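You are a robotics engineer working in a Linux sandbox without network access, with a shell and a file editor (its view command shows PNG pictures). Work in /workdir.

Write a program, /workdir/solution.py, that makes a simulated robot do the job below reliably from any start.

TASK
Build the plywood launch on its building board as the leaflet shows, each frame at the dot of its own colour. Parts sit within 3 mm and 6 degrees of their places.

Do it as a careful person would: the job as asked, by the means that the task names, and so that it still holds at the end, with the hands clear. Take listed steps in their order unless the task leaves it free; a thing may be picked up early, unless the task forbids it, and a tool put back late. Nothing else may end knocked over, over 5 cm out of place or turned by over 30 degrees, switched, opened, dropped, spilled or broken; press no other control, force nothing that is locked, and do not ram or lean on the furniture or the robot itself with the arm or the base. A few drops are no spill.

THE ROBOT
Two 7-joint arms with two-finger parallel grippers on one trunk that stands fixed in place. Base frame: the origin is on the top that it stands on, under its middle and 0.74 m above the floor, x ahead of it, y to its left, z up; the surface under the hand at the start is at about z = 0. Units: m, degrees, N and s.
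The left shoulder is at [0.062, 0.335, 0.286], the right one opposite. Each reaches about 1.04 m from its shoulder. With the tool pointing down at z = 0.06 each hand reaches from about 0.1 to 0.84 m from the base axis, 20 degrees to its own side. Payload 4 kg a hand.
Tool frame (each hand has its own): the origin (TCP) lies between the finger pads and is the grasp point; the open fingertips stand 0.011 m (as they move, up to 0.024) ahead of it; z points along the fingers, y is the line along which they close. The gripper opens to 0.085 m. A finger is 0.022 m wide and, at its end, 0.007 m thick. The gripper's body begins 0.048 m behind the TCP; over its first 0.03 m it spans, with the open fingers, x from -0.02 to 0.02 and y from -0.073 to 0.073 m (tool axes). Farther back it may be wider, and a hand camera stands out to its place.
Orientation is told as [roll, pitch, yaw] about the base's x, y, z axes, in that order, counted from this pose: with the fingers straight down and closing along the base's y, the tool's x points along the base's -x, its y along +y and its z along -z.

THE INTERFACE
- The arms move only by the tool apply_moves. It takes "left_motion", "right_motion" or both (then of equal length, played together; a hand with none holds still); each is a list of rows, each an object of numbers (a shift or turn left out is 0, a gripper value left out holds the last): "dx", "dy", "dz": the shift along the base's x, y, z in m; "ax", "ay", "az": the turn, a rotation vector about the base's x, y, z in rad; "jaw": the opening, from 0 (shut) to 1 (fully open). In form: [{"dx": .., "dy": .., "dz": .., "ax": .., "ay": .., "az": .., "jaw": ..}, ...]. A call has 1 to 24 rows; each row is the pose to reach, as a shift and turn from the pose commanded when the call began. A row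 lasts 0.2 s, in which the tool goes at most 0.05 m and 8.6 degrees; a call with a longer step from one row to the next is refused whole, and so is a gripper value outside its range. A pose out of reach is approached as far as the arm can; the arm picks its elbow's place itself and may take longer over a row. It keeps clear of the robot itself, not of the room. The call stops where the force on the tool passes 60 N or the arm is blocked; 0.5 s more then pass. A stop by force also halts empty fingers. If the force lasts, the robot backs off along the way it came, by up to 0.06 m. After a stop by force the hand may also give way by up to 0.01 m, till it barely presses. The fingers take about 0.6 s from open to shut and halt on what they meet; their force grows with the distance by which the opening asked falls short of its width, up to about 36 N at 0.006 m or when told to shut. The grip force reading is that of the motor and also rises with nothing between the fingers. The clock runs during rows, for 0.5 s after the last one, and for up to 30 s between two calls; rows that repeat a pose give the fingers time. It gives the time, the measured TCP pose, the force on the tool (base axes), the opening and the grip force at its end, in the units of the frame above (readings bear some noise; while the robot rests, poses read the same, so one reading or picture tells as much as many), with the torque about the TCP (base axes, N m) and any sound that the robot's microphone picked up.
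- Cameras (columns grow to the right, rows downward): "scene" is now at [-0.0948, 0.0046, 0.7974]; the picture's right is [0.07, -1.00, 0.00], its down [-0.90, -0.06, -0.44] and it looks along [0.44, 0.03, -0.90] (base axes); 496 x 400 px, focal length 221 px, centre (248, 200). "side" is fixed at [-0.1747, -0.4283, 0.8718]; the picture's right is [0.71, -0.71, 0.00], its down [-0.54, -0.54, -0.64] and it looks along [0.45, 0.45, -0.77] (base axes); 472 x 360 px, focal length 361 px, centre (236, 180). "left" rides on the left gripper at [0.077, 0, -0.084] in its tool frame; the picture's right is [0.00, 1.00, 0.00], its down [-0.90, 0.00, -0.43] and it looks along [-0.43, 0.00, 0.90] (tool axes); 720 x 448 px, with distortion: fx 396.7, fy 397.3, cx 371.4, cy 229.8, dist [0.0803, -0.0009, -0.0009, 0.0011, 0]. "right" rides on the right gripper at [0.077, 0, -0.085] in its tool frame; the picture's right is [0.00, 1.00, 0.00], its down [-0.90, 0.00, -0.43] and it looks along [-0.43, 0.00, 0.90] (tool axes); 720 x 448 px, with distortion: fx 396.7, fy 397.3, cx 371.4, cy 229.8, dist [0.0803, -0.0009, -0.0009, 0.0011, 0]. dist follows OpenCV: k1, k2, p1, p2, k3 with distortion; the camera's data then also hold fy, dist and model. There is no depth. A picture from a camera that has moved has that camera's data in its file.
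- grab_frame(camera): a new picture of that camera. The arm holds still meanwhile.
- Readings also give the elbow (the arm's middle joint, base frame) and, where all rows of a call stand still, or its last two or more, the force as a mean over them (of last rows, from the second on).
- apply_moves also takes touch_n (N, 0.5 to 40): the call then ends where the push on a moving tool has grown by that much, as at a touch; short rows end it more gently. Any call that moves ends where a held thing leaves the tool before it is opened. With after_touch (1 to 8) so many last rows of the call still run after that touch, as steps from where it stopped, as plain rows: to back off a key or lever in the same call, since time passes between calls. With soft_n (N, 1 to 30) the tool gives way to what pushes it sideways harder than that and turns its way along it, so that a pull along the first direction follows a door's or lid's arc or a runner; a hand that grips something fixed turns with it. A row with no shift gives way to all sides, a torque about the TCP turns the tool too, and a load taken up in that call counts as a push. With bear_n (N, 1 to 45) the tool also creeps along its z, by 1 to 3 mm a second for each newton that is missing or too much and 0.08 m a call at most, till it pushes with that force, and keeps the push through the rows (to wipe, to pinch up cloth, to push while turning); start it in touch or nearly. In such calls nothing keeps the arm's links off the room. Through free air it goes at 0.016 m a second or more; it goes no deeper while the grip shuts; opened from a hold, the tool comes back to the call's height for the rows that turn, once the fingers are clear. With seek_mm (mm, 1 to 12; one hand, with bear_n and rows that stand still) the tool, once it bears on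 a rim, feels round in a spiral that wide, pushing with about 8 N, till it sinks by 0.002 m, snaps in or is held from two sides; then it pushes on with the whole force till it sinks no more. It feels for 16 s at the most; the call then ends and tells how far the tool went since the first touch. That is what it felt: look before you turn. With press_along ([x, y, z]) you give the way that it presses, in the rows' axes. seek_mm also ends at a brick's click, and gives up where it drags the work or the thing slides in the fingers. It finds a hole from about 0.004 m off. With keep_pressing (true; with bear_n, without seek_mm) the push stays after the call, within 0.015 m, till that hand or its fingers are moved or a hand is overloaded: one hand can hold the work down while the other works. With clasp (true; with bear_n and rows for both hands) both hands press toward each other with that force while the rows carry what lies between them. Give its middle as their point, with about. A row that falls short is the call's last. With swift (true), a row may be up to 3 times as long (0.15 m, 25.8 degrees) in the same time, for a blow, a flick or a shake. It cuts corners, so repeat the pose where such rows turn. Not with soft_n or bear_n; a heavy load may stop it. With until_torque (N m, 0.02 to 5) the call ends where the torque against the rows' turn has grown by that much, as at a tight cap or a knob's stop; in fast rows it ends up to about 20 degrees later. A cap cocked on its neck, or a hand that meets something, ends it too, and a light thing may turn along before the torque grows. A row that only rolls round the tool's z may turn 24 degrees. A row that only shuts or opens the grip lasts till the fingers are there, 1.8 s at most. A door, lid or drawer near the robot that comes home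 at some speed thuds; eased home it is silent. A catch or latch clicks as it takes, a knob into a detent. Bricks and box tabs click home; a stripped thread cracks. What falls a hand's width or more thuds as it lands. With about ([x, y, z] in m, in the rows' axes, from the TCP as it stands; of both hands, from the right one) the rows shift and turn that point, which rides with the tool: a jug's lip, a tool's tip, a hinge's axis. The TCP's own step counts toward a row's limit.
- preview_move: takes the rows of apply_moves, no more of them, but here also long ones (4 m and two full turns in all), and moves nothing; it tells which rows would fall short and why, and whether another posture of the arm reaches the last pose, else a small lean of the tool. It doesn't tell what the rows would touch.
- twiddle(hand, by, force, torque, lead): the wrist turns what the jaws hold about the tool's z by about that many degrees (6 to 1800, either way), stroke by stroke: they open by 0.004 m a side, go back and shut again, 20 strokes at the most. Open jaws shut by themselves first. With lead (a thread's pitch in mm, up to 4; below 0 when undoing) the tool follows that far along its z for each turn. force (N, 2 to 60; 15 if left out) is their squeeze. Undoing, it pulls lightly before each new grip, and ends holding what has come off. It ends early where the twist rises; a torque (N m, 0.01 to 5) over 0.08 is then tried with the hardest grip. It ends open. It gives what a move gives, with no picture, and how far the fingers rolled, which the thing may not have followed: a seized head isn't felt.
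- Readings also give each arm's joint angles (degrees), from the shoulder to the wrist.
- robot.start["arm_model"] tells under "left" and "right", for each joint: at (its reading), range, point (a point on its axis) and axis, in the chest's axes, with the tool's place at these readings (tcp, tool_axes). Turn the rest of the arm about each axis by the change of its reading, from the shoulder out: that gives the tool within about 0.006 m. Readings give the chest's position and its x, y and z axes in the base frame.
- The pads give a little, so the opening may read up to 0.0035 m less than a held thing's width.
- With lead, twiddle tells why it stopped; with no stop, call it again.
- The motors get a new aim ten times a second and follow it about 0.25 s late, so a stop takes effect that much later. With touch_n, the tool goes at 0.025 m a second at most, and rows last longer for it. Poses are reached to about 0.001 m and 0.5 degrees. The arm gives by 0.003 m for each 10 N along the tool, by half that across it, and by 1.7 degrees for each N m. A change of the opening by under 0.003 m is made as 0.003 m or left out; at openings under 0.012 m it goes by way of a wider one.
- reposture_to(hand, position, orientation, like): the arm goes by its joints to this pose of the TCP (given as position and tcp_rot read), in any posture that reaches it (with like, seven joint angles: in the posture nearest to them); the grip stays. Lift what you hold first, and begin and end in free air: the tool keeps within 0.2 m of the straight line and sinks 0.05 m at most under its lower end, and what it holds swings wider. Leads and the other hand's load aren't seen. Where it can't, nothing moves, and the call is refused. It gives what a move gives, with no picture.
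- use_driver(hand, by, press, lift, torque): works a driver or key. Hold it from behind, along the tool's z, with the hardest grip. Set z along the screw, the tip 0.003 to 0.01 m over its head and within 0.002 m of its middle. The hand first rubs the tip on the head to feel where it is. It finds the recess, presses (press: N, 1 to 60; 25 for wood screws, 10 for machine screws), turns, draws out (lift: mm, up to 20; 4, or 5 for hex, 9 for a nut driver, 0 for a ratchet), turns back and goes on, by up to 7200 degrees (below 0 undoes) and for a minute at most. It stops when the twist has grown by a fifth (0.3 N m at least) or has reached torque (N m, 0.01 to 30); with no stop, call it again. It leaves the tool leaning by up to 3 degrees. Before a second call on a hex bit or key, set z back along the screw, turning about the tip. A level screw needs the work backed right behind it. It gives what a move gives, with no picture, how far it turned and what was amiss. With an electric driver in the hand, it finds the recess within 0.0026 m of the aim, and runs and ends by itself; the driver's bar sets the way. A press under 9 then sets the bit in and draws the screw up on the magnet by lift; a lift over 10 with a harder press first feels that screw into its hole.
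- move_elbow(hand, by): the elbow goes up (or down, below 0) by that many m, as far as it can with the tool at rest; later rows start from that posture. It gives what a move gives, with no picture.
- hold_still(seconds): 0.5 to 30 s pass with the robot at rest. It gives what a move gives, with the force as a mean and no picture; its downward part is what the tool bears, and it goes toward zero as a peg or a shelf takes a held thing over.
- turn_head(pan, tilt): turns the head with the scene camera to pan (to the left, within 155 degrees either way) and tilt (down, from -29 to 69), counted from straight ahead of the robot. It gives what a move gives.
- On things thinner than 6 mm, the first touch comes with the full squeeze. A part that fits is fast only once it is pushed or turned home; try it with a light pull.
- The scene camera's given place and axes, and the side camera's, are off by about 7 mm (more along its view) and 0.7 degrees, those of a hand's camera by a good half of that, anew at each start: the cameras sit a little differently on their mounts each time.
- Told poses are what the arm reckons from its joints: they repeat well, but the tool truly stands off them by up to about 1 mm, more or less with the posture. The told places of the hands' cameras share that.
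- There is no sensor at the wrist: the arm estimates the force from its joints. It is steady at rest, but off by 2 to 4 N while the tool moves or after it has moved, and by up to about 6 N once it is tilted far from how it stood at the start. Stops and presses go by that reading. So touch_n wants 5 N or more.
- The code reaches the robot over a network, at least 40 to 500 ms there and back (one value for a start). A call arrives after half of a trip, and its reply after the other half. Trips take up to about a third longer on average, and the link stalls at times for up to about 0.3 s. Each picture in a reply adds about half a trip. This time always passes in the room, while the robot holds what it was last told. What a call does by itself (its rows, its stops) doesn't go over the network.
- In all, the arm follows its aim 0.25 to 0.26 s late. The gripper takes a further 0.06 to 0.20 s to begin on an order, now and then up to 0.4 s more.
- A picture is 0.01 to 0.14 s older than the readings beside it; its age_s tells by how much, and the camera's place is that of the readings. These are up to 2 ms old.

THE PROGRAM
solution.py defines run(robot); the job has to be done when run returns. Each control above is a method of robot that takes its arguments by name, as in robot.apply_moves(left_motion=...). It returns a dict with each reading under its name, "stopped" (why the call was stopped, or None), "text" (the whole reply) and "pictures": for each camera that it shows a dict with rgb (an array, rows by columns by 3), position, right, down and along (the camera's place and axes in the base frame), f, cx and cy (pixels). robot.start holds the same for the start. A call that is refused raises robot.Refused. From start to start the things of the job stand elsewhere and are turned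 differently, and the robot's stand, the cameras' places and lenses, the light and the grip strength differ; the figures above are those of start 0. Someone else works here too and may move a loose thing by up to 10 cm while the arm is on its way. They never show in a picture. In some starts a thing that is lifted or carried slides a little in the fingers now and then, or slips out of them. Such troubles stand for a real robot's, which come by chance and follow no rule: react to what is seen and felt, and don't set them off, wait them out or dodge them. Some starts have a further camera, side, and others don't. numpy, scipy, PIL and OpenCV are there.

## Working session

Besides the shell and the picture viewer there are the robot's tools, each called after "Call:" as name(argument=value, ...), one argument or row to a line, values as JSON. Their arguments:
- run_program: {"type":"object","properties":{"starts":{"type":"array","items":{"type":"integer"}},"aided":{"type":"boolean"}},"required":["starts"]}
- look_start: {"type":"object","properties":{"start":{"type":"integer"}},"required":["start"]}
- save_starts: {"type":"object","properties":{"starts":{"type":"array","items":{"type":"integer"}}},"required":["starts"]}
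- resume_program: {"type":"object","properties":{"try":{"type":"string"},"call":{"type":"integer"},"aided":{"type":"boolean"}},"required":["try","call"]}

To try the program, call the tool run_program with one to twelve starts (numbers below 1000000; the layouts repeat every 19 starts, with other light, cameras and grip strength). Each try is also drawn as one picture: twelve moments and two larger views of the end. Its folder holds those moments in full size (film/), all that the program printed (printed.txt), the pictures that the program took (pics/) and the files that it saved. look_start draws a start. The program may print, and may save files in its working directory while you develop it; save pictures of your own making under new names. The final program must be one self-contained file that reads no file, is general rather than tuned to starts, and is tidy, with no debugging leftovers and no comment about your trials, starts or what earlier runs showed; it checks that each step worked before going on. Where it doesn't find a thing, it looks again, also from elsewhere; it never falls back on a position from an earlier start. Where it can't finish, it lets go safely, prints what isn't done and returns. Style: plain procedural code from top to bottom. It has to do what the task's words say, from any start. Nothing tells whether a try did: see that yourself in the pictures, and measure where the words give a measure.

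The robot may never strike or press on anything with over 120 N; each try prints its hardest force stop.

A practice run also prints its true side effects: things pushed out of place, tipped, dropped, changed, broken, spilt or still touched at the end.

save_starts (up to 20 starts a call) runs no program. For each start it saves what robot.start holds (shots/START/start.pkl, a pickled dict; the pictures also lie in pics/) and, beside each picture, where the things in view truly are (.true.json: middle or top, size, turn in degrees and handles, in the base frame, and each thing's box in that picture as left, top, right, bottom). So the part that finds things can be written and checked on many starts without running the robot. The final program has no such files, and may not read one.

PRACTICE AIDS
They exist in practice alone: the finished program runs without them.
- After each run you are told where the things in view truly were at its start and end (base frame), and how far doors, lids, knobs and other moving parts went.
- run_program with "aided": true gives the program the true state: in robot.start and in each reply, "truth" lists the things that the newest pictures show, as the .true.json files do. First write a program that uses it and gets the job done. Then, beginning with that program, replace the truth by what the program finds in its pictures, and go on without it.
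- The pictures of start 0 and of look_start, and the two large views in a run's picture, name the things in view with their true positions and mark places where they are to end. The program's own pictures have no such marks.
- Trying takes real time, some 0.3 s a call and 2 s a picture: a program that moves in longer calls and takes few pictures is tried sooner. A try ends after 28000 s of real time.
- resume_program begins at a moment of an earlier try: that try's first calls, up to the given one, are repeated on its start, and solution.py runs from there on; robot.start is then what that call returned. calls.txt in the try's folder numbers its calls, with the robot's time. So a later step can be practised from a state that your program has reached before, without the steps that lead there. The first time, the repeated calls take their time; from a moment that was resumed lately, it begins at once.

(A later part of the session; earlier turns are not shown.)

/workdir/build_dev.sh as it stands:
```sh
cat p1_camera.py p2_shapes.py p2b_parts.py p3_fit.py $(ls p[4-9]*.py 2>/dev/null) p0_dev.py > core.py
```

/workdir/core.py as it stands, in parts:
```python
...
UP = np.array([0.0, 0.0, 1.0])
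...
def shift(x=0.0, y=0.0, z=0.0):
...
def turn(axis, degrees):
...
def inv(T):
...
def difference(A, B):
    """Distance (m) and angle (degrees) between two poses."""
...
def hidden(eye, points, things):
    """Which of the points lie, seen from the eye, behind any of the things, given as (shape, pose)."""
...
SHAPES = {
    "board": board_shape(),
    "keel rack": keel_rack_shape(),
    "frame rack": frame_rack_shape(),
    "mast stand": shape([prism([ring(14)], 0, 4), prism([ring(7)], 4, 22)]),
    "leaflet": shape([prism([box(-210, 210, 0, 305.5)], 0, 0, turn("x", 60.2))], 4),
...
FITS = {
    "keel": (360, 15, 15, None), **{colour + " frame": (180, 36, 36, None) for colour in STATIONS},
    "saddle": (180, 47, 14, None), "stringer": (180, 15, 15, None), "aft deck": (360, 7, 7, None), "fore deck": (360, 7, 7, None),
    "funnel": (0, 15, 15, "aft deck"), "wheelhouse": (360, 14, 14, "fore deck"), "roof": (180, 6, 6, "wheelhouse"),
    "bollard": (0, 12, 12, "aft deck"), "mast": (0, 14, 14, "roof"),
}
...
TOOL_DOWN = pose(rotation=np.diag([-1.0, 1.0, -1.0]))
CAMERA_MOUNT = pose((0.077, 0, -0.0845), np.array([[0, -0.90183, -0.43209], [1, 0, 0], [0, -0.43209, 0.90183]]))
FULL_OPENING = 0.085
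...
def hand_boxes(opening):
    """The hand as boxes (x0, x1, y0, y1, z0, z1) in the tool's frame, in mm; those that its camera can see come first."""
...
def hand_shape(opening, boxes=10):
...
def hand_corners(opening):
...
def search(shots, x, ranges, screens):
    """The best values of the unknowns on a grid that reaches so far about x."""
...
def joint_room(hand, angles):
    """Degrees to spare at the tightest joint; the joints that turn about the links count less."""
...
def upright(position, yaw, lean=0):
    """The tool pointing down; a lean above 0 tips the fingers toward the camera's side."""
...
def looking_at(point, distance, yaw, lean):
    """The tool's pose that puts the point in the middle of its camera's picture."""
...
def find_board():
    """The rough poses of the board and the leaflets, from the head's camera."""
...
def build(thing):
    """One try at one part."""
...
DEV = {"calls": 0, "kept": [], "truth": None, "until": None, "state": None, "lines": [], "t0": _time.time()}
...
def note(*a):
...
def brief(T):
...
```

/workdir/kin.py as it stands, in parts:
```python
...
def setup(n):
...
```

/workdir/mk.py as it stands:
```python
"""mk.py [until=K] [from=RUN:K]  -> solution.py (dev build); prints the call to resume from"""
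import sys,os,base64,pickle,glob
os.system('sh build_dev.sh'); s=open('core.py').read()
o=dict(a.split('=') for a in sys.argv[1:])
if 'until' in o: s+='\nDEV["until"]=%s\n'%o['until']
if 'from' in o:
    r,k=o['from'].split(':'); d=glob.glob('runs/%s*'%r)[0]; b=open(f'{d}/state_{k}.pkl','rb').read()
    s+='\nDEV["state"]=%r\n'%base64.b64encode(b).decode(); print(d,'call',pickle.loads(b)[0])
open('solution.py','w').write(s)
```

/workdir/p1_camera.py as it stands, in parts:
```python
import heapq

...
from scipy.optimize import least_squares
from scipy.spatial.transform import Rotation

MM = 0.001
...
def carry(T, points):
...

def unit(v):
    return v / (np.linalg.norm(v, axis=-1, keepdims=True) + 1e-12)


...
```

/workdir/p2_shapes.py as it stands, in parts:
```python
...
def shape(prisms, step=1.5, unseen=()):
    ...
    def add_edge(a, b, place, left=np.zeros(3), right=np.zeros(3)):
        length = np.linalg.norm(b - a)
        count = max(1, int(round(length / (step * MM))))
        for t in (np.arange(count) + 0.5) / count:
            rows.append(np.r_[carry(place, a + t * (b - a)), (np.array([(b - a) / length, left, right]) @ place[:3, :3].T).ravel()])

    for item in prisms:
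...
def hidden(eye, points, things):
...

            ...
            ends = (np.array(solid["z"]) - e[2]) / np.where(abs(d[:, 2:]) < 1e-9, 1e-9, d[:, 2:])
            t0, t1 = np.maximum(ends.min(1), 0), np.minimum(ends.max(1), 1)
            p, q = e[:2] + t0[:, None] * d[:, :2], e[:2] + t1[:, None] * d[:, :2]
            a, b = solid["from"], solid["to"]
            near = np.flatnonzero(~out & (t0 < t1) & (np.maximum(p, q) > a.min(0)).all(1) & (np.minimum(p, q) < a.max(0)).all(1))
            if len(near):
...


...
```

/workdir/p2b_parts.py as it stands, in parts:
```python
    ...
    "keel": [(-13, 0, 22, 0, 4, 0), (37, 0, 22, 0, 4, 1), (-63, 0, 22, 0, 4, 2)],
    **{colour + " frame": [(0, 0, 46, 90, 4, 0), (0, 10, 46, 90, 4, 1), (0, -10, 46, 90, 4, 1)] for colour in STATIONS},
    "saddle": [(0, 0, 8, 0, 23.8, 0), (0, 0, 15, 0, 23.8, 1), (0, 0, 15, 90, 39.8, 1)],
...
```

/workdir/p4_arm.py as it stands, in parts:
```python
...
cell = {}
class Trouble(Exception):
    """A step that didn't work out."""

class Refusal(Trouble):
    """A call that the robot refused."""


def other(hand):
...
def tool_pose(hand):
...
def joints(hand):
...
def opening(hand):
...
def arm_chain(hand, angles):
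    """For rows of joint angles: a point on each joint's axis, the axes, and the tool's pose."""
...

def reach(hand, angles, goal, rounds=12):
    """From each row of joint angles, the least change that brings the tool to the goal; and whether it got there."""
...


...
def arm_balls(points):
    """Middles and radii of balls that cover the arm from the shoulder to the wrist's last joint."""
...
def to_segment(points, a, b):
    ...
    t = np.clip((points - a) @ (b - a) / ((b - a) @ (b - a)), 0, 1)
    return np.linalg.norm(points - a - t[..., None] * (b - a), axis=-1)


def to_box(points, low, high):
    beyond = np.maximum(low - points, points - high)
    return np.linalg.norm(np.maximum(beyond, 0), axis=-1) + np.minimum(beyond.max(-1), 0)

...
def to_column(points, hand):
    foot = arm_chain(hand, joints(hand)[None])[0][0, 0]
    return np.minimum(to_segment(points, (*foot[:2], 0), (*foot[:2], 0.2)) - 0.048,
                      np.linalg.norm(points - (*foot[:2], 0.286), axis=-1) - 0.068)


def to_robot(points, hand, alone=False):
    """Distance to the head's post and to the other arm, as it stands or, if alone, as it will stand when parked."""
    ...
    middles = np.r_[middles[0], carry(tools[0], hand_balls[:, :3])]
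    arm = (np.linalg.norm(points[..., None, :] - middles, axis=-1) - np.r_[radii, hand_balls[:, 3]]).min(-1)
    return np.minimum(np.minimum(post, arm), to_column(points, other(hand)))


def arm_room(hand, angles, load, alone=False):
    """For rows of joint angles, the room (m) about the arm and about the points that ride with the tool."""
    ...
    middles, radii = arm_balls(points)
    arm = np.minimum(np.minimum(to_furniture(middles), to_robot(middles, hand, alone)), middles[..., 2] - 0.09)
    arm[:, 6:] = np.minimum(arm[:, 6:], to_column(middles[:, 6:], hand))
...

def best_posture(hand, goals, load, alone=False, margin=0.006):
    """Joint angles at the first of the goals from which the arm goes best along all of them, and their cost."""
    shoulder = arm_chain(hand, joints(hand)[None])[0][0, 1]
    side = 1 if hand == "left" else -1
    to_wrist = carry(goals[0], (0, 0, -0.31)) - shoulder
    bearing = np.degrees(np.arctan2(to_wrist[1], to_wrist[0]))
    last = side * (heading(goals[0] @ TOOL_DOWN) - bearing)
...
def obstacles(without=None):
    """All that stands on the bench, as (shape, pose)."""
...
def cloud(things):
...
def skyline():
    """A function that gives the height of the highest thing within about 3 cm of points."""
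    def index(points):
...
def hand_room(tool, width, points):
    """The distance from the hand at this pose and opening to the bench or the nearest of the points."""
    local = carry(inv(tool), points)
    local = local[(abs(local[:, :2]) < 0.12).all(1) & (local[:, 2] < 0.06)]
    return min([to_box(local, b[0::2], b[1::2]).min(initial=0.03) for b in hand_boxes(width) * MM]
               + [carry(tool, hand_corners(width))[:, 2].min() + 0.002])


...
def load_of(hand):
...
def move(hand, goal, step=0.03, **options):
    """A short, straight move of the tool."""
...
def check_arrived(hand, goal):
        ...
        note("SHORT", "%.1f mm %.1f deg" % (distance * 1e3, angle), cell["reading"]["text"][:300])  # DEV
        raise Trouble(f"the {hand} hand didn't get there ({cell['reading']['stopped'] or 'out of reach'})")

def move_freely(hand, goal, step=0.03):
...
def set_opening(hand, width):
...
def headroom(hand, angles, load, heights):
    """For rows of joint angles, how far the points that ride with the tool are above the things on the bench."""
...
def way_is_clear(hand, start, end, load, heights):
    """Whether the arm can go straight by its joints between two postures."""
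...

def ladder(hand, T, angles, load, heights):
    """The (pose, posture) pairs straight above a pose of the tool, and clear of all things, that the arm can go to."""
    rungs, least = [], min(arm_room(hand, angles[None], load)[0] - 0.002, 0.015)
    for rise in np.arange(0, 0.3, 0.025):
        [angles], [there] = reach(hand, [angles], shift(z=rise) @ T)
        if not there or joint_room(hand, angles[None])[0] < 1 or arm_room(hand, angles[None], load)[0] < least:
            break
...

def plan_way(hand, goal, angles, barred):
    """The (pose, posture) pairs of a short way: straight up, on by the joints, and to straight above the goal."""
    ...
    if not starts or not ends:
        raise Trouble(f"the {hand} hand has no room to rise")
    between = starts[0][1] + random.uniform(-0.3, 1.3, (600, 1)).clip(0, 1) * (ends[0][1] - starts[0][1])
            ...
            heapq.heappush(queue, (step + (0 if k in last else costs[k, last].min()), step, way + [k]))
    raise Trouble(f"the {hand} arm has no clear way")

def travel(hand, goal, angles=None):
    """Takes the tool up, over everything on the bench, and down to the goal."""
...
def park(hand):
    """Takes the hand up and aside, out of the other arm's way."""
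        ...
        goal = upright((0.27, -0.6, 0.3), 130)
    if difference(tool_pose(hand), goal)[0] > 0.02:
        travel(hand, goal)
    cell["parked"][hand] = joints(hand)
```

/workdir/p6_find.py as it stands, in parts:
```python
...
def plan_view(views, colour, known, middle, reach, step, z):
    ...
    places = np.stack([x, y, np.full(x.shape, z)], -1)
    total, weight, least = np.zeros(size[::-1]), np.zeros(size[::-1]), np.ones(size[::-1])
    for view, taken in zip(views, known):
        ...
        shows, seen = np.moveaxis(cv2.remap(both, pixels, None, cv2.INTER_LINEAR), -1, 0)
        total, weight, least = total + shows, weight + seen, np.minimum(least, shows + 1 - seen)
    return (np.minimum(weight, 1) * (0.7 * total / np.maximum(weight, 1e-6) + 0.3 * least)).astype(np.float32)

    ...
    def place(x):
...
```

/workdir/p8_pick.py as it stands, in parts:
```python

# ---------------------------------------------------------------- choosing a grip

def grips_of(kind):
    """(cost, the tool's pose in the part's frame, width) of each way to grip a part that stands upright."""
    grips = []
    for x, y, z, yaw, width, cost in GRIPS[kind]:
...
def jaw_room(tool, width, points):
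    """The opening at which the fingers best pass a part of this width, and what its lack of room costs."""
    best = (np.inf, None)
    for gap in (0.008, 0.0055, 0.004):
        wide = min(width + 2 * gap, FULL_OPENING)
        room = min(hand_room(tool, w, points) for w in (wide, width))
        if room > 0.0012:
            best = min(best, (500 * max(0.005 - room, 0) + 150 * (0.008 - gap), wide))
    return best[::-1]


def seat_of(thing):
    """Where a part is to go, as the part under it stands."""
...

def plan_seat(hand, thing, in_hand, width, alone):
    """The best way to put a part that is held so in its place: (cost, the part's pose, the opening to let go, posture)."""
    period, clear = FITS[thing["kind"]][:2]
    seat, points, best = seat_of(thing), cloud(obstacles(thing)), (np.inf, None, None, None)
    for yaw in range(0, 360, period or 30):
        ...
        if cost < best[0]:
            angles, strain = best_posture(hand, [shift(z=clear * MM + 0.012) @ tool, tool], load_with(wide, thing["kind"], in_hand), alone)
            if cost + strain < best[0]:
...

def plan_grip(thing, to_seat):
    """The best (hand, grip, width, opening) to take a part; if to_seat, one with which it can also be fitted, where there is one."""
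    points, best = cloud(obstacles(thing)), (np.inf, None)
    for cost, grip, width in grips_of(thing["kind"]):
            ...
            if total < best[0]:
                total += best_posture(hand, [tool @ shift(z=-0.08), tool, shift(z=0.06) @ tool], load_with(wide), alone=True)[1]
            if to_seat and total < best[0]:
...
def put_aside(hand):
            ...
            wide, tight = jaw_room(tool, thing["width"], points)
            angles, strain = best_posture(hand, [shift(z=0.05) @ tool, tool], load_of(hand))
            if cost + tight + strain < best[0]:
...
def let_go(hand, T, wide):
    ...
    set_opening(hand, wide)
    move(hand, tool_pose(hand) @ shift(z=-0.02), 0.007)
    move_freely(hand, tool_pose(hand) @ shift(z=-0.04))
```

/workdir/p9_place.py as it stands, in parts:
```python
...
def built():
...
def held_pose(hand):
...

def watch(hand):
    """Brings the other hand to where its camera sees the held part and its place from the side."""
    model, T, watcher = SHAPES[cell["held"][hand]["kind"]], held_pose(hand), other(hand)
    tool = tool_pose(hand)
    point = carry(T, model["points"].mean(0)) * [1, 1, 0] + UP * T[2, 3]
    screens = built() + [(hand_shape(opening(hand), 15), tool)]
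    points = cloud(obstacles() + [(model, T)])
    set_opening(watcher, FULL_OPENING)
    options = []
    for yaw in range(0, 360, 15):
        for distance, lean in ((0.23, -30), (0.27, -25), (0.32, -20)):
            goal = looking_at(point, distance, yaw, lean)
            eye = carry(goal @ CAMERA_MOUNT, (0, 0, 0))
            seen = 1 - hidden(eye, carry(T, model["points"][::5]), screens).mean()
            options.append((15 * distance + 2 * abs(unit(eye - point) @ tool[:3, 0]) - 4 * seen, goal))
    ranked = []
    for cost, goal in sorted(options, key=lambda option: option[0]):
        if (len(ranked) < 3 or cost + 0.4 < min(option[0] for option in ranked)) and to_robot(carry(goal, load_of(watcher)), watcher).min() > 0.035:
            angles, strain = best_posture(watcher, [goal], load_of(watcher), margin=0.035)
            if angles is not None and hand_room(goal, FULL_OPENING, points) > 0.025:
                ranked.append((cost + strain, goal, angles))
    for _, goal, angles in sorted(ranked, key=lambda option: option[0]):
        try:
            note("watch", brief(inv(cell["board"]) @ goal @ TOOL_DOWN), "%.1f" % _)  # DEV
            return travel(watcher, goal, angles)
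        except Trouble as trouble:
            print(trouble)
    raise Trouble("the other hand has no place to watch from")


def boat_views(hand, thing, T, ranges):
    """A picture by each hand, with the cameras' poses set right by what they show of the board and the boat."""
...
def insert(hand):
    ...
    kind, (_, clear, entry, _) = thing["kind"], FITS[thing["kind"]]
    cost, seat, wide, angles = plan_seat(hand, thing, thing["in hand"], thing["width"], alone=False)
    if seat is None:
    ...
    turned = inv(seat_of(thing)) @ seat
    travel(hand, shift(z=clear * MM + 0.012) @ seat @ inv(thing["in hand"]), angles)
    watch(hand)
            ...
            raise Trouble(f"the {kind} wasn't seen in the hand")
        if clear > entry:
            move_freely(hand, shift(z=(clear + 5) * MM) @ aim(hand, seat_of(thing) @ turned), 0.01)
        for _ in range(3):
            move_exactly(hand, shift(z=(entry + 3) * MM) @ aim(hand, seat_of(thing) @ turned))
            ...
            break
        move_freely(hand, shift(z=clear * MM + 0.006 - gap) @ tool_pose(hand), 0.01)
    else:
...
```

```bash
cd /workdir && python3 - <<'EOF'
s=open('p1_camera.py').read()
s=s.replace('''def unit(v):
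    return v / (np.linalg.norm(v, axis=-1, keepdims=True) + 1e-12)
''','''def length(v):
    return np.sqrt(np.einsum("...i,...i", v, v))


def unit(v):
    return v / (length(v)[..., None] + 1e-12)
''')
open('p1_camera.py','w').write(s)
s=open('p2_shapes.py').read()
s=s.replace('''        length = np.linalg.norm(b - a)
        count = max(1, int(round(length / (step * MM))))
        for t in (np.arange(count) + 0.5) / count:
            rows.append(np.r_[carry(place, a + t * (b - a)), (np.array([(b - a) / length, left, right]) @ place[:3, :3].T).ravel()])
''','''        count = max(1, int(round(length(b - a) / (step * MM))))
        points = carry(place, a + np.outer((np.arange(count) + 0.5) / count, b - a))
        rows.extend(np.c_[points, np.tile((np.array([unit(b - a), left, right]) @ place[:3, :3].T).ravel(), (count, 1))])
''')
s=s.replace("(np.maximum(p, q) > a.min(0)).all(1) & (np.minimum(p, q) < a.max(0)).all(1))","(least(np.minimum(np.maximum(p, q) - a.min(0), a.max(0) - np.minimum(p, q))) > 0))")
s=s.replace("t0, t1 = np.maximum(ends.min(1), 0), np.minimum(ends.max(1), 1)","t0, t1 = np.maximum(least(ends), 0), np.minimum(-least(-ends), 1)")
open('p2_shapes.py','w').write(s)
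s=open('p1_camera.py').read()
s=s.replace('''def unit(v):''','''def least(v):
    """The smallest along a short last axis."""
    return functools.reduce(np.minimum, np.moveaxis(v, -1, 0))


def unit(v):''').replace('import heapq','import functools\nimport heapq')
open('p1_camera.py','w').write(s)
s=open('p4_arm.py').read()
s=s.replace("    return np.linalg.norm(points - a - t[..., None] * (b - a), axis=-1)","    return length(points - a - t[..., None] * (b - a))")
s=s.replace('''    beyond = np.maximum(low - points, points - high)
    return np.linalg.norm(np.maximum(beyond, 0), axis=-1) + np.minimum(beyond.max(-1), 0)''','''    inside = np.minimum(points - low, high - points)
    return length(np.minimum(inside, 0)) - np.maximum(least(inside), 0)''')
s=s.replace("np.linalg.norm(points - (*foot[:2], 0.286), axis=-1)","length(points - (*foot[:2], 0.286))")
s=s.replace("    foot = arm_chain(hand, joints(hand)[None])[0][0, 0]\n","    foot = shoulder(hand)\n")
s=s.replace('''def reach(hand''','''def shoulder(hand):
    start = cell["start"]
    return start["chest position"] + np.array(start["arm_model"][hand]["point"][0]) @ start["chest axes"]


def reach(hand''')
s=s.replace('''    shoulder = arm_chain(hand, joints(hand)[None])[0][0, 1]
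''','').replace("carry(goals[0], (0, 0, -0.31)) - shoulder\n","carry(goals[0], (0, 0, -0.31)) - shoulder(hand)\n")
s=s.replace('''    arm = (np.linalg.norm(points[..., None, :] - middles, axis=-1) - np.r_[radii, hand_balls[:, 3]]).min(-1)
''','''    arm = least(cdist(points.reshape(-1, 3), middles) - np.r_[radii, hand_balls[:, 3]]).reshape(post.shape)
''')
s=s.replace('''    local = local[(abs(local[:, :2]) < 0.12).all(1) & (local[:, 2] < 0.06)]
    return min([to_box(local, b[0::2], b[1::2]).min(initial=0.03) for b in hand_boxes(width) * MM]
               + [carry(tool, hand_corners(width))[:, 2].min() + 0.002])
''','''    local = local[(abs(local[:, 0]) < 0.13) & (abs(local[:, 1]) < 0.1) & (local[:, 2] < 0.055)]
    room = min(0.03, carry(tool, hand_corners(width))[:, 2].min() + 0.002)
    for b in hand_boxes(width) * MM:
        margin = max(room, 0)
        near = (local[:, 2] < b[5] + margin) & (local[:, 0] > b[0] - margin) & (local[:, 0] < b[1] + margin)
        room = to_box(local[near], b[0::2], b[1::2]).min(initial=room)
    return room
''')
s=s.replace('''    rungs, least = [], min(''','''    rungs, needed = [], min(''').replace("load)[0] < least:","load)[0] < needed:")
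open('p4_arm.py','w').write(s)
s=open('p1_camera.py').read()
s=s.replace('from scipy.spatial.transform','from scipy.spatial.distance import cdist\nfrom scipy.spatial.transform')
open('p1_camera.py','w').write(s)
s=open('p6_find.py').read()
s=s.replace('total, weight, least =','total, weight, worst =').replace('np.minimum(least, shows','np.minimum(worst, shows').replace('0.3 * least','0.3 * worst')
open('p6_find.py','w').write(s)
s=open('p8_pick.py').read()
s=s.replace('''    best = (np.inf, None)
    for gap in (0.008, 0.0055, 0.004):
        wide = min(width + 2 * gap, FULL_OPENING)
        room = min(hand_room(tool, w, points) for w in (wide, width))
        if room > 0.0012:
            best = min(best, (500 * max(0.005 - room, 0) + 150 * (0.008 - gap), wide))
    return best[::-1]
''','''    best, shut = (np.inf, None), hand_room(tool, width, points)
    for gap in (0.008, 0.0055, 0.004):
        if shut > 0.0012 and 150 * (0.008 - gap) < best[0]:
            wide = min(width + 2 * gap, FULL_OPENING)
            room = min(hand_room(tool, wide, points), shut)
            if room > 0.0012:
                best = min(best, (500 * max(0.005 - room, 0) + 150 * (0.008 - gap), wide))
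    return best[::-1]


def cloud_near(T, without):
    """Points of all things but one that are near enough to a part at this pose for the hand to meet them."""
    points = cloud(obstacles(without))
    return points[length(points - T[:3, 3]) < 0.26]
''')
s=s.replace("seat, points, best = seat_of(thing), cloud(obstacles(thing)), (np.inf, None, None, None)","seat, points, best = seat_of(thing), cloud_near(seat_of(thing), thing), (np.inf, None, None, None)")
s=s.replace("points, best = cloud(obstacles(thing)), (np.inf, None)","points, best = cloud_near(thing[\"pose\"], thing), (np.inf, None)")
open('p8_pick.py','w').write(s)
EOF
sh build_dev.sh; cat > t8.py <<'EOF'
from kin import *
F=setup(2); park('right'); park('left')
_pw=core.plan_way
def pw(hand,goal,angles,barred):
    try: return _pw(hand,goal,angles,barred)
    except Trouble as e:
        load=load_of(hand); h=skyline()
        print(e,'\n me',np.round(joints(hand)),brief(tool_pose(hand)@TOOL_DOWN),'room %.3f'%arm_room(hand,joints(hand)[None],load)[0],'\n goal',np.round(angles),brief(goal@TOOL_DOWN),'room %.3f'%arm_room(hand,angles[None],load)[0],'\n other',np.round(joints(other(hand))),brief(tool_pose(other(hand))@TOOL_DOWN),
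          len(ladder(hand,tool_pose(hand),joints(hand),load,h)),len(ladder(hand,goal,angles,load,h))); raise
core.plan_way=pw
t=time.time()
try:
    for thing in cell['things']: build(thing)
except Trouble as e: print(thing['kind'],e)
print(time.time()-t); print(cell['start']['arm_model']['left']['range'])
EOF
python3 t8.py
```

```text
the right arm has no clear way 
 me [-52.   6.  -0. 102.   0.  72.   2.] [270.0 -600.0 300.0 | 0.0 0.0 130.0] room 0.233 
 goal [ 90.  15.  -0. 112.  30.  57.  72.] [186.9 30.0 220.3 | 0.0 -25.0 0.0] room 0.038 
 other [ 52.  24.   0. 115.  -0.  41.  38.] [290.0 30.0 124.8 | 0.0 0.0 90.0] 4 4
the right arm has no clear way
the left arm has no clear way 
 me [ 89.   8.  -1. 120.  24.  67.  49.] [176.7 88.4 229.3 | 0.0 -25.0 30.0] room 0.029 
 goal [-22.  -1.  -0. 109.  -0.  72.  22.] [330.0 435.0 300.0 | 0.0 0.0 180.0] room 0.086 
 other [67. 35.  1. 85. -0. 60. -6.] [266.0 140.0 166.1 | 0.0 0.0 -120.0] 4 4
bollard the left arm has no clear way
38.661479234695435
[[-175.0, 175.0], [-126.0, 126.0], [-175.0, 175.0], [2.0, 145.0], [-175.0, 175.0], [-117.0, 117.0], [-175.0, 175.0]]
```

```bash
cd /workdir && python3 - <<'EOF'
s=open('p4_arm.py').read()
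a=s.index('def to_robot('); b=s.index('def arm_room(')
s=s[:a]+'''def to_robot(points, hand, rivals=None):
    """Distance to the head's post and to the other arm, as it stands or else in any of the rival postures."""
    post = np.minimum(to_segment(points, (-0.01, 0, 0.09), (-0.12, 0, 0.8)) - 0.03,
                      to_box(points, np.array([-0.07, -0.045, 0]), np.array([0.07, 0.045, 0.095])))
    room = np.minimum(post, to_column(points, other(hand)))
    hand_balls = np.array([(0, 0, 0, 35), (0, 0, -45, 70), (0, 0, -120, 58), (65, 0, -110, 52), (55, 0, -155, 60)]) * MM
    places, _, tools = arm_chain(other(hand), np.array([joints(other(hand))] if rivals is None else rivals))
    middles, radii = arm_balls(places)
    for arm, tool in zip(middles, tools):
        gaps = cdist(points.reshape(-1, 3), np.r_[arm, carry(tool, hand_balls[:, :3])]) - np.r_[radii, hand_balls[:, 3]]
        room = np.minimum(room, least(gaps).reshape(room.shape))
    return room


'''+s[b:]
s=s.replace('alone=False','rivals=None').replace(', alone)',', rivals)')
s=s.replace('''    if difference(tool_pose(hand), goal)[0] > 0.02:
        travel(hand, goal)
    cell["parked"][hand] = joints(hand)
''','''    if difference(tool_pose(hand), goal)[0] > 0.02:
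        travel(hand, goal)
    cell["parked"][hand] = joints(hand)


def alone(hand):
    """The other arm's posture as it will be when the hand works by itself."""
    return [cell["parked"][other(hand)]]
''')
open('p4_arm.py','w').write(s)
for f in ('p7_survey.py','p8_pick.py'):
    s=open(f).read()
    s=s.replace('alone=True','alone(hand)').replace('def plan_seat(hand, thing, in_hand, width, alone):','def plan_seat(hand, thing, in_hand, width):').replace('in_hand), alone)','in_hand), alone(hand))').replace('inv(grip), width, alone(hand))','inv(grip), width)')
    s=s.replace('[shift(z=clear * MM + 0.012) @ tool, tool]','[shift(z=HOVER) @ tool, tool]').replace('''period, clear = FITS[thing["kind"]][:2]''','''period = FITS[thing["kind"]][0]''')
    s=s.replace('shift(z=0.06) @ tool','shift(z=HOVER) @ tool').replace('shift(z=0.05) @ tool','shift(z=HOVER) @ tool')
    s=s.replace('''    move(hand, tool_pose(hand) @ shift(z=-0.02), 0.007)
    move_freely(hand, tool_pose(hand) @ shift(z=-0.04))''','''    move_freely(hand, shift(z=HOVER) @ tool_pose(hand), 0.008)''')
    s=s.replace('''# ---------------------------------------------------------------- choosing a grip
''','''# ---------------------------------------------------------------- choosing a grip

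HOVER = 0.06

''')
    open(f,'w').write(s)
s=open('p9_place.py').read()
s=s.replace(', thing["width"], alone=False)',', thing["width"])').replace('shift(z=clear * MM + 0.012) @ seat','shift(z=HOVER) @ seat').replace('shift(z=clear * MM + 0.006 - gap) @ tool_pose(hand)','shift(z=HOVER - gap) @ tool_pose(hand)')
a=s.index('def watch('); b=s.index('def boat_views(')
s=s[:a]+'''def watch(hand):
    """Brings the other hand to where its camera sees, from the side, the hovering part and its place below."""
    model, watcher, tool = SHAPES[cell["held"][hand]["kind"]], other(hand), shift(z=-HOVER) @ tool_pose(hand)
    T = tool @ cell["held"][hand]["in hand"]
    point = carry(T, model["points"].mean(0)) + 0.008 * UP
    screens, points = built() + [(hand_shape(opening(hand), 15), tool)], cloud(obstacles() + [(model, T), (model, held_pose(hand))])
    rivals = [joints(hand), reach(hand, [joints(hand)], tool)[0][0]]
    set_opening(watcher, FULL_OPENING)
    load, heights, options, ranked = load_of(watcher), skyline(), [], []
    for yaw in range(0, 360, 15):
        for distance, lean in ((0.23, -30), (0.27, -25), (0.32, -20)):
            goal = looking_at(point, distance, yaw, lean)
            eye = carry(goal @ CAMERA_MOUNT, (0, 0, 0))
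            seen = 1 - hidden(eye, carry(T, model["points"][::5]), screens).mean()
            options.append((15 * distance + 2 * abs(unit(eye - point) @ tool[:3, 0]) - 4 * seen, goal))
    for cost, goal in sorted(options, key=lambda option: option[0]):
        if (len(ranked) < 3 or cost + 0.4 < min(option[0] for option in ranked)) and to_robot(carry(goal, load), watcher, rivals).min() > 0.03:
            angles, strain = best_posture(watcher, [goal], load, rivals, 0.03)
            if angles is not None and hand_room(goal, FULL_OPENING, points) > 0.025:
                ranked.append((cost + strain + 3 * (not way_is_clear(watcher, joints(watcher), angles, load, heights)), goal, angles))
    for cost, goal, angles in sorted(ranked, key=lambda option: option[0]):
        try:
            note("watch", brief(inv(cell["board"]) @ goal @ TOOL_DOWN), "%.1f" % cost)  # DEV
            return travel(watcher, goal, angles)
        except Blocked as trouble:
            note(trouble)  # DEV
            continue
    raise Trouble("the other hand has no place to watch from")


'''+s[b:]
s=s.replace('''        if clear > entry:
            move_freely(hand, shift(z=(clear + 5) * MM) @ aim(hand, seat_of(thing) @ turned), 0.01)
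''','''        move_freely(hand, shift(z=(clear + 10) * MM) @ aim(hand, seat_of(thing) @ turned), 0.02)
''')
open('p9_place.py','w').write(s)
s=open('p4_arm.py').read()
s=s.replace('''class Refusal(Trouble):
    """A call that the robot refused."""''','''class Blocked(Trouble):
    """A move that the arm can't make."""''').replace('Refusal','Blocked')
s=s.replace('raise Trouble(f"the {hand} hand has no room','raise Blocked(f"the {hand} hand has no room').replace('raise Trouble(f"the {hand} arm has no','raise Blocked(f"the {hand} arm has no').replace('raise Trouble(f"the {hand} hand didn','raise Blocked(f"the {hand} hand didn')
open('p4_arm.py','w').write(s)
EOF
sh build_dev.sh; export OMP_NUM_THREADS=1 OPENBLAS_NUM_THREADS=1; (python3 kin.py 0 1 2 3 4 5 6 7 8 9 > /tmp/a.txt 2>&1 & python3 kin.py 10 11 12 13 14 15 16 17 18 > /tmp/b.txt 2>&1; wait); cat /tmp/a.txt /tmp/b.txt | cut -c1-330
```

```text
0 cpu 36 sim 933 [] ['purple frame left cost 5.6 -30.0', 'funnel right cost 3.4 -30.0']
1 cpu 42 sim 1115 [] ['purple frame left cost 5.5 -30.0']
2 cpu 31 sim 949 [] ['purple frame left cost 5.6 -30.0', 'stringer right cost 3.3 0.0']
3 cpu 32 sim 950 [] ['purple frame left cost 6.0 -30.0', 'stringer left cost 3.4 -15.0']
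4 cpu 29 sim 875 [] ['purple frame left cost 5.6 -30.0']
5 cpu 29 sim 810 [] ['purple frame left cost 6.0 -30.0', 'stringer right cost 3.4 0.0']
6 cpu 35 sim 931 [] ['purple frame left cost 5.6 -30.0']
7 cpu 35 sim 962 [] ['purple frame left cost 5.6 -30.0']
8 cpu 35 sim 990 ['saddle: the saddle needs another grip'] ['purple frame right cost 5.6 -30.0', 'saddle left cost 14.5 -15.0', 'bollard left cost 4.3 -15.0']
9 cpu 33 sim 991 [] ['purple frame left cost 5.6 -30.0', 'stringer right cost 3.5 15.0']
10 cpu 33 sim 937 ['saddle: the saddle needs another grip'] ['purple frame left cost 5.6 -30.0', 'saddle left cost 13.3 0.0']
11 cpu 11 sim 424 ['saddle: the right hand has no room to rise', 'saddle: the right hand has no room to rise', 'saddle: lost', 'FAILED'] ['purple frame left cost 5.5 -30.0', 'saddle right cost 16.1 -15.0']
12 cpu 20 sim 327 ['purple frame: the right arm has no clear way', 'saddle: the right arm has no clear way', 'saddle: the right arm has no clear way', 'saddle: the right arm has no clear way', 'FAILED'] ['purple frame left cost 5.8 -30.0']
13 cpu 33 sim 993 ['saddle: the right arm has no clear way'] ['purple frame left cost 5.6 -30.0', 'saddle right cost 4.4 15.0', 'saddle right cost 4.6 -15.0']
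14 cpu 22 sim 679 ['purple frame: the right arm has no clear way', 'funnel: the right hand has no room to rise', 'funnel: the right hand has no room to rise', 'funnel: lost', 'FAILED'] ['purple frame left cost 5.8 -30.0', 'funnel right cost 3.1 -15.0']
15 cpu 35 sim 968 [] ['purple frame left cost 5.6 -30.0', 'stringer right cost 3.2 -15.0']
16 cpu 39 sim 1072 [] ['purple frame left cost 5.5 -30.0']
17 cpu 34 sim 1012 [] ['purple frame left cost 5.6 -30.0']
18 cpu 34 sim 949 ['saddle: the saddle needs another grip'] ['purple frame left cost 6.0 -30.0', 'saddle right cost 3.4 -15.0', 'saddle right cost 14.6 0.0', 'bollard right cost 3.1 0.0']
```

```bash
cd /workdir && sed -i 's/\[(0, 0, 46, 90, 4, 0), (0, 10, 46, 90, 4, 1), (0, -10, 46, 90, 4, 1)\]/[(0, 0, 46, 90, 4, 0), (0, 0, 55, 90, 4, 0.8), (0, 14, 48, 90, 4, 1.5), (0, -14, 48, 90, 4, 1.5)]/' p2b_parts.py && sh build_dev.sh && sed -i "s/setup(2)/setup(int(sys.argv[1]))/; s/print(time.time()-t).*/print(LOG[-3:])/" t8.py && sed -i "s/    for thing in cell\['things'\]: build(thing)/    for thing in cell['things']:\n        try: build(thing)\n        except Trouble as e:\n            if 'another grip' in str(e): build(thing)\n            else: raise/" t8.py && (python3 t8.py 11 > /tmp/a.txt & python3 t8.py 12 > /tmp/b.txt; wait; python3 t8.py 14 > /tmp/c.txt); cat /tmp/a.txt /tmp/b.txt /tmp/c.txt | cut -c1-300
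```

```text
the right hand has no room to rise 
 me [ 74.  64.  -2.  40. -13.  80. -73.] [155.7 329.0 99.5 | 0.0 -15.0 180.0] room 0.018 
 goal [ 65.  29.   1. 116. -20.  44. -48.] [143.7 15.0 99.5 | 0.0 -15.0 180.0] room 0.057 
 other [-37.   5.  -0. 102.   0.  72.  37.] [330.0 535.0 300.0 | 0.0 0.0 180.0] 0 4
saddle the right hand has no room to rise
['down None [0.0 0.0 0.0 | 0.0 0.0 0.0] [0.0, 0.0, 0.0]', 'shut 0.039799999999999995 0.0 [0.0, 0.0, 0.0]', 'aside saddle [240.0 -150.0 0.0 | 0.0 0.0 0.0] 0.9063104020865245']
the left hand has no room to rise 
 me [  86.   37.    2.   96.  -18.   37. -127.] [64.0 -221.0 106.0 | 0.0 -15.0 -123.0] room 0.022 
 goal [  96.   24.   34.  107.  -29.   42. -136.] [190.0 -132.4 184.0 | 0.0 -15.0 -90.0] room 0.115 
 other [-52.   6.  -0. 102.  -0.  72.   2.] [270.0 -600.0 300.0 | 0.0 0.0 130.0] 0 4
wheelhouse the left hand has no room to rise
['grip wheelhouse left cost 2.7 [-3.6 0.0 46.0 | 0.0 -15.0 0.0] (0.044, 0.06)', 'down None [0.0 0.0 0.0 | -0.0 0.0 -0.0] [0.0, 0.0, 0.0]', 'shut 0.044 0.1 [0.0, 0.0, 0.0]']
the right hand has no room to rise 
 me [  80.   41.    1.   88.  -18.   43. -116.] [102.7 243.9 105.9 | 0.0 -15.0 131.0] room 0.012 
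 goal [ 75.   7.  -3. 125.  18.  40. 118.] [186.5 -12.0 196.9 | 0.0 -15.0 30.0] room 0.081 
 other [ -2.  -4.  -0. 112.  -0.  72.   1.] [330.0 335.0 300.0 | 0.0 0.0 180.0] 0 4
funnel the right hand has no room to rise
['grip funnel right cost 3.1 [-3.5 -2.0 45.9 | 0.0 -15.0 30.0] (0.024, 0.04)', 'down None [0.0 0.0 0.0 | 0.0 0.0 0.0] [0.0, 0.0, 0.0]', 'shut 0.024 0.0 [0.0, 0.0, 0.0]']
```

```bash
cd /workdir && sh build_dev.sh && cat core.py > solution.py && cat >> solution.py <<'EOF'

def run(robot):
    cell.update(robot=robot, start=robot.start, reading=robot.start, mount={}, mat={}, held={}, parked={}, fixtures=[], leaflets=[], things=[])
    find_board(); park("right"); park("left")
    set_opening("left", 0.03)
    for name, p, q in (("own", (0.36, 0.3, 0.14), (0.06, 0.335, 0.14)), ("other", (0.3, -0.15, 0.14), (0.06, -0.335, 0.14)), ("post", (0.3, 0.1, 0.14), (0.0, 0.0, 0.14))):
        for yaw, lean in ((180, 0), (90, 0), (180, -30), (-90, 0)):
            T = upright(p, yaw, lean)
            try:
                travel("left", T)
            except Trouble as e:
                print(name, yaw, lean, e); continue
            for z in (-0.12, 0):
                d = np.array(q) - p
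                rows = [dict(dx=0, dy=0, dz=z)] + [dict(dx=float(d[0] * k), dy=float(d[1] * k), dz=z) for k in np.linspace(0.35, 0.925, 23)]
                r = robot.preview_move(left_motion=rows)
                a = joints("left"); rooms = []
                for row in rows:
                    [a], [ok] = reach("left", [a], shift(row["dx"], row["dy"], row["dz"]) @ T)
                    rooms.append((round(arm_room("left", a[None], load_of("left"))[0] * 1e3), round(joint_room("left", a[None])[0])))
                print(name, yaw, lean, z, r["text"][:420]); print("   ", " ".join("%d:%d/%d" % (k + 1, *x) for k, x in enumerate(rooms)))
EOF
```

```text
(no output)
```

Call:
run_program(
  starts=[2],
  aided=true,
)

```text
start 2: the program ran to its end; ended at 109 s after 62 calls; force stops 0; side effects: none; picture: runs/013_start2/film.png
truly, at the start (base frame, m): plywood keel middle [0.495, 0.017, 0.035], turned -90.0 degrees; red dot frame middle [0.285, 0.355, 0.039], turned -90.0 degrees; orange dot frame middle [0.415, 0.25, 0.035], turned -90.0 degrees; yellow dot frame middle [0.415, 0.303, 0.039], turned -90.0 degrees; green dot frame middle [0.285, 0.25, 0.039], turned -90.0 degrees; blue dot frame middle [0.415, 0.355, 0.035], turned -90.0 degrees; purple dot frame middle [0.285, 0.303, 0.039], turned -90.0 degrees; ballast saddle middle [0.104, 0.17, 0.011], turned 98.0 degrees; ballast saddle middle [0.507, 0.218, 0.011], turned -151.0 degrees; deck stringer middle [0.261, 0.067, 0.015], turned 23.0 degrees; deck stringer middle [0.594, -0.167, 0.008], turned -7.0 degrees; aft deck middle [0.395, -0.256, 0.016], turned -85.0 degrees; fore deck middle [0.653, -0.284, 0.009], turned 7.0 degrees; wheelhouse middle [0.17, -0.04,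 0.022], turned -164.0 degrees; wheelhouse roof middle [0.163, -0.261, 0.012], turned 62.0 degrees; ship funnel middle [0.374, 0.438, 0.021], turned -44.0 degrees
truly, at the end (base frame, m): plywood keel middle [0.495, 0.017, 0.035], turned -90.0 degrees; red dot frame middle [0.285, 0.355, 0.039], turned -90.0 degrees; orange dot frame middle [0.415, 0.25, 0.035], turned -90.0 degrees; yellow dot frame middle [0.415, 0.303, 0.039], turned -90.0 degrees; green dot frame middle [0.285, 0.25, 0.039], turned -90.0 degrees; blue dot frame middle [0.415, 0.355, 0.035], turned -90.0 degrees; purple dot frame middle [0.285, 0.303, 0.039], turned -90.0 degrees; ballast saddle middle [0.104, 0.17, 0.011], turned 98.0 degrees; ballast saddle middle [0.507, 0.218, 0.011], turned -151.0 degrees; deck stringer middle [0.261, 0.067, 0.015], turned 23.0 degrees; deck stringer middle [0.594, -0.167, 0.008], turned -7.0 degrees; aft deck middle [0.395, -0.256, 0.016], turned -85.0 degrees; fore deck middle [0.653, -0.284, 0.009], turned 7.0 degrees; wheelhouse middle [0.17, -0.04, 0.022], turned -164.0 degrees; wheelhouse roof middle [0.163, -0.261, 0.012], turned 62.0 degrees; ship funnel middle [0.374, 0.438, 0.021], turned -44.0 degrees
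 24:-17/30
post 90 0 -0.12 left hand would fall short: row 15, 16, 17, 18, 19, 20, 21, 22, 23, 24 (row 15: the arm would meet the robot's body; short by 0.005 m and 0.0 degrees; no clear posture reaches the last pose from here)
    1:30/34 2:30/21 3:30/20 4:30/20 5:30/20 6:29/20 7:21/20 8:13/20 9:5/20 10:-3/20 11:-11/20 12:-18/20 13:-23/21 14:-25/21 15:-28/22 16:-30/22 17:-33/23 18:-36/24 19:-38/25 20:-44/26 21:-42/27 22:-42/28 23:-41/29 24:-39/29
post 90 0 0 left hand would fall short: row 20, 21, 22, 23, 24 (row 20: the arm would meet the robot's body; short by 0.003 m and 0.0 degrees; no clear posture reaches the last pose from here)
    1:150/47 2:98/35 3:94/35 4:86/35 5:79/35 6:71/34 7:64/34 8:57/34 9:50/35 10:44/35 11:38/35 12:33/35 13:27/36 14:23/36 15:22/37 16:15/37 17:7/38 18:-1/38 19:-10/37 20:-18/37 21:-26/36 22:-26/36 23:-24/35 24:-24/35
post 180 -30 -0.12 left hand would fall short: row 20, 21, 22, 23, 24 (row 20: the arm would meet the robot's body; short by 0.009 m and 0.0 degrees; no clear posture reaches the last pose from here)
    1:11/58 2:11/54 3:11/54 4:11/52 5:11/51 6:11/50 7:11/49 8:11/47 9:11/46 10:11/45 11:11/44 12:11/43 13:11/42 14:10/41 15:2/41 16:-5/40 17:-10/39 18:-10/39 19:-13/39 20:-21/38 21:-29/38 22:-36/38 23:-41/37 24:-39/37
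post 180 -30 0 left hand would fall short: row 23, 24 (row 23: the arm would meet the robot's body; short by 0.004 m and 0.0 degrees; no clear posture reaches the last pose from here)
    1:131/45 2:108/54 3:101/53 4:93/53 5:86/53 6:78/52 7:71/52 8:64/52 9:57/51 10:51/51 11:45/51 12:39/50 13:35/50 14:32/49 15:28/48 16:23/48 17:20/47 18:19/47 19:19/46 20:18/46 21:10/45 22:2/45 23:-5/45 24:-12/45
post -90 0 -0.12 left hand would fall short: row 15, 16, 17, 18, 19, 20, 21, 22, 23, 24 (row 15: the arm would meet the robot's body; short by 0.005 m and 0.0 degrees; no clear posture reaches the last pose from here)
    1:30/17 2:30/12 3:30/11 4:30/11 5:30/10 6:29/10 7:21/10 8:13/9 9:5/9 10:-3/8 11:-11/8 12:-18/7 13:-23/7 14:-25/6 15:-28/6 16:-30/6 17:-33/5 18:-36/5 19:-38/4 20:-44/4 21:-42/3 22:-42/3 23:-41/3 24:-39/2
post -90 0 0 left hand would fall short: row 20, 21, 22, 23, 24 (row 20: the arm would meet the robot's body; short by 0.003 m and 0.0 degrees; no clear posture reaches the last pose from here)
    1:150/17 2:98/9 3:94/8 4:86/7 5:79/7 6:71/6 7:64/5 8:57/4 9:50/4 10:44/3 11:38/2 12:33/2 13:27/1 14:23/0 15:22/0 16:15/-1 17:7/-2 18:-1/-2 19:-10/-3 20:-18/-4 21:-26/-4 22:-26/-5 23:-24/-6 24:-24/-6
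```

```bash
cd /workdir && python3 - <<'EOF'
import re
L=open('runs/013_start2/printed.txt').read().split('\n')
for i,l in enumerate(L):
    m=re.match(r'(own|other|post) (\S+ \S+ \S+) (.*)',l)
    if m:
        k=re.search(r'\(row (\d+): ([^;]*)',l)
        if k and i+1<len(L):
            R=L[i+1].split(); n=int(k.group(1)); print(m.group(1),m.group(2),k.group(2)[:40],R[max(n-2,0):n])
        else: print(l[:100], L[i+1].split()[-1:] if i+1<len(L) else '')
EOF
```

```text
own 180 0 -0.12 joint 4 at its end (1 is at the shoulder ['1:30/23', '2:30/-16']
own 180 0 0 joint 4 at its end (1 is at the shoulder ['6:42/-4', '7:35/-6']
own 90 0 -0.12 joint 4 at its end (1 is at the shoulder ['1:30/23', '2:30/-16']
own 90 0 0 joint 4 at its end (1 is at the shoulder ['6:51/-4', '7:43/-6']
own 180 -30 -0.12 joint 4 at its end (1 is at the shoulder ['17:9/-4', '18:2/-7']
own 180 -30 0 the arm would meet the robot's body ['17:9/7', '18:2/5']
own -90 0 -0.12 joint 4 at its end (1 is at the shoulder ['1:30/22', '2:30/-16']
own -90 0 0 joint 4 at its end (1 is at the shoulder ['6:51/-4', '7:43/-6']
other 180 0 -0.12 the arm would meet the other arm ['12:-5/37', '13:-12/37']
other 180 0 0 the arm would meet the other arm ['12:-4/37', '13:-11/37']
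other 90 0 -0.12 the arm would meet the robot's body ['10:10/38', '11:2/38']
other 90 0 0 the arm would meet the other arm ['9:0/39', '10:-6/38']
other 180 -30 -0.12 the arm would meet the robot's body ['17:-2/42', '18:-10/41']
other 180 -30 0 the arm would meet the robot's body ['16:6/34', '17:-2/34']
other -90 0 -0.12 the arm would meet the other arm ['12:-5/9', '13:-13/8']
other -90 0 0 the arm would meet the other arm ['13:-8/7', '14:-15/7']
post 180 0 -0.12 the arm would meet the robot's body ['17:-13/23', '18:-21/24']
post 180 0 0 the arm would meet the robot's body ['21:-9/32', '22:-16/31']
post 90 0 -0.12 the arm would meet the robot's body ['14:-25/21', '15:-28/22']
post 90 0 0 the arm would meet the robot's body ['19:-10/37', '20:-18/37']
post 180 -30 -0.12 the arm would meet the robot's body ['19:-13/39', '20:-21/38']
post 180 -30 0 the arm would meet the robot's body ['22:2/45', '23:-5/45']
post -90 0 -0.12 the arm would meet the robot's body ['14:-25/6', '15:-28/6']
post -90 0 0 the arm would meet the robot's body ['19:-10/-3', '20:-18/-4']
```

```bash
cd /workdir && python3 - <<'EOF'
s=open('p4_arm.py').read()
a=s.index('def ladder('); b=s.index('def plan_way(')
s=s[:a]+'''def ladder(hand, T, start, load, heights):
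    """(Pose, posture) pairs above a pose of the tool, clear of all things, that it can go straight to: right up, else aslant."""
    needed = min(arm_room(hand, start[None], load)[0] - 0.002, 0.009)
    lowest = min(headroom(hand, start[None], load, heights)[0] - 0.001, 0.02)
    for way in [UP] + [carry(turn("z", yaw), (0.8, 0, 1)) for yaw in range(0, 360, 45)]:
        rungs, angles = [], start
        for rise in np.arange(0, 0.3, 0.025):
            [angles], [there] = reach(hand, [angles], shift(*rise * way) @ T)
            above = headroom(hand, angles[None], load, heights)[0]
            if not there or joint_room(hand, angles[None])[0] < 1 or arm_room(hand, angles[None], load)[0] < needed or above < lowest:
                break
            if above > 0.02:
                rungs.append((shift(*rise * way) @ T, angles))
        if rungs:
            return rungs[:1] + rungs[1:6:2]
    return []


'''+s[b:]
s=s.replace('margin=0.006','margin=0.009')
open('p4_arm.py','w').write(s)
s=open('p8_pick.py').read()
s=s.replace('''def plan_grip(''','''def way_to(tool):
    """The tool's poses on the way in to a grip and up from it."""
    return [tool @ shift(z=-0.08), tool, shift(z=HOVER) @ tool, shift(z=HOVER + 0.03) @ tool]


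def plan_grip(''').replace('[tool @ shift(z=-0.08), tool, shift(z=HOVER) @ tool], load_with','way_to(tool), load_with')
open('p8_pick.py','w').write(s)
EOF
sh build_dev.sh; export OMP_NUM_THREADS=1 OPENBLAS_NUM_THREADS=1; (python3 kin.py 0 8 11 12 3 > /tmp/a.txt 2>&1 & python3 kin.py 10 13 14 18 2 > /tmp/b.txt 2>&1; wait); cat /tmp/a.txt /tmp/b.txt | cut -c1-330; python3 mk.py from=011_start2:7
```

```text
0 cpu 51 sim 936 [] ['purple frame left cost 3.8 -15.0', 'funnel right cost 3.4 -30.0']
8 cpu 36 sim 956 ['saddle: the saddle needs another grip'] ['purple frame left cost 3.8 0.0', 'saddle left cost 14.5 -15.0', 'bollard left cost 4.5 -15.0']
11 cpu 44 sim 1116 ['saddle: the saddle needs another grip', 'saddle: the saddle needs another grip'] ['purple frame left cost 3.7 -15.0', 'saddle right cost 16.4 -15.0', 'saddle left cost 14.0 0.0']
12 cpu 34 sim 927 ['saddle: the saddle needs another grip'] ['purple frame left cost 4.5 15.0', 'saddle left cost 14.4 -15.0', 'saddle left cost 5.4 -30.0', 'stringer right cost 3.4 0.0', 'wheelhouse left cost 3.1 -15.0', 'roof right cost 3.9 -30.0']
3 cpu 33 sim 953 [] ['purple frame left cost 3.4 0.0', 'stringer left cost 3.4 -15.0']
10 cpu 41 sim 941 ['saddle: the saddle needs another grip'] ['purple frame left cost 3.7 -15.0', 'saddle left cost 13.3 0.0']
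13 cpu 39 sim 992 [] ['purple frame left cost 4.7 -30.0', 'saddle right cost 4.6 -15.0']
14 cpu 33 sim 989 [] ['purple frame left cost 4.5 15.0', 'funnel right cost 3.2 -30.0']
18 cpu 32 sim 951 ['saddle: the saddle needs another grip'] ['purple frame left cost 3.4 0.0', 'saddle right cost 3.4 -15.0', 'saddle right cost 14.6 0.0', 'bollard right cost 3.1 0.0']
2 cpu 33 sim 951 [] ['purple frame left cost 3.7 -15.0', 'stringer right cost 3.3 0.0']
runs/011_start2 call 287
```

Call:
resume_program(
  try="011_start2",
  call=287,
  aided=true,
)

```text
start 2: the program ran to its end; ended at 928 s after 203 calls; force stops 0; side effects: none; picture: runs/014_start2/film.png
truly, at the start (base frame, m): plywood keel middle [0.495, 0.017, 0.035], turned -90.0 degrees; red dot frame middle [0.285, 0.355, 0.039], turned -90.0 degrees; orange dot frame middle [0.415, 0.25, 0.035], turned -90.0 degrees; yellow dot frame middle [0.415, 0.303, 0.039], turned -90.0 degrees; green dot frame middle [0.285, 0.25, 0.039], turned -90.0 degrees; blue dot frame middle [0.415, 0.355, 0.035], turned -90.0 degrees; purple dot frame middle [0.285, 0.303, 0.039], turned -90.0 degrees; ballast saddle middle [0.104, 0.17, 0.011], turned 98.0 degrees; ballast saddle middle [0.507, 0.218, 0.011], turned -151.0 degrees; deck stringer middle [0.261, 0.067, 0.015], turned 23.0 degrees; deck stringer middle [0.594, -0.167, 0.008], turned -7.0 degrees; aft deck middle [0.395, -0.256, 0.016], turned -85.0 degrees; fore deck middle [0.653, -0.284, 0.009], turned 7.0 degrees; wheelhouse middle [0.17, -0.04, 0.022], turned -164.0 degrees; wheelhouse roof middle [0.163, -0.261, 0.012], turned 62.0 degrees; ship funnel middle [0.374, 0.438, 0.021], turned -44.0 degrees
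truly, at the end (base frame, m): plywood keel middle [0.29, 0.017, 0.043], turned -90.0 degrees; red dot frame middle [0.29, 0.155, 0.047], turned -90.0 degrees; orange dot frame middle [0.29, 0.105, 0.043], turned -90.0 degrees; yellow dot frame middle [0.29, 0.055, 0.047], turned -90.0 degrees; green dot frame middle [0.29, 0.005, 0.047], turned -91.0 degrees; blue dot frame middle [0.29, -0.045, 0.043], turned -90.0 degrees; purple dot frame middle [0.29, -0.092, 0.047], turned 89.0 degrees; ballast saddle middle [0.29, 0.08, 0.045], turned -90.0 degrees; ballast saddle middle [0.29, 0.029, 0.045], turned -90.0 degrees; deck stringer middle [0.268, 0.054, 0.066], turned 90.0 degrees; deck stringer middle [0.312, 0.055, 0.066], turned 90.0 degrees; aft deck middle [0.29, 0.101, 0.09], turned -90.0 degrees; fore deck middle [0.685, -0.215, 0.009], turned 11.0 degrees; wheelhouse middle [0.17, -0.04, 0.022], turned -164.0 degrees; wheelhouse roof middle [0.163, -0.261, 0.012], turned 62.0 degrees; ship funnel middle [0.374, 0.438, 0.021], turned -44.0 degrees
the fore deck isn't where it was
the fore deck slipped out of the fingers
stop
t 927.6 calls 490 real 207
```

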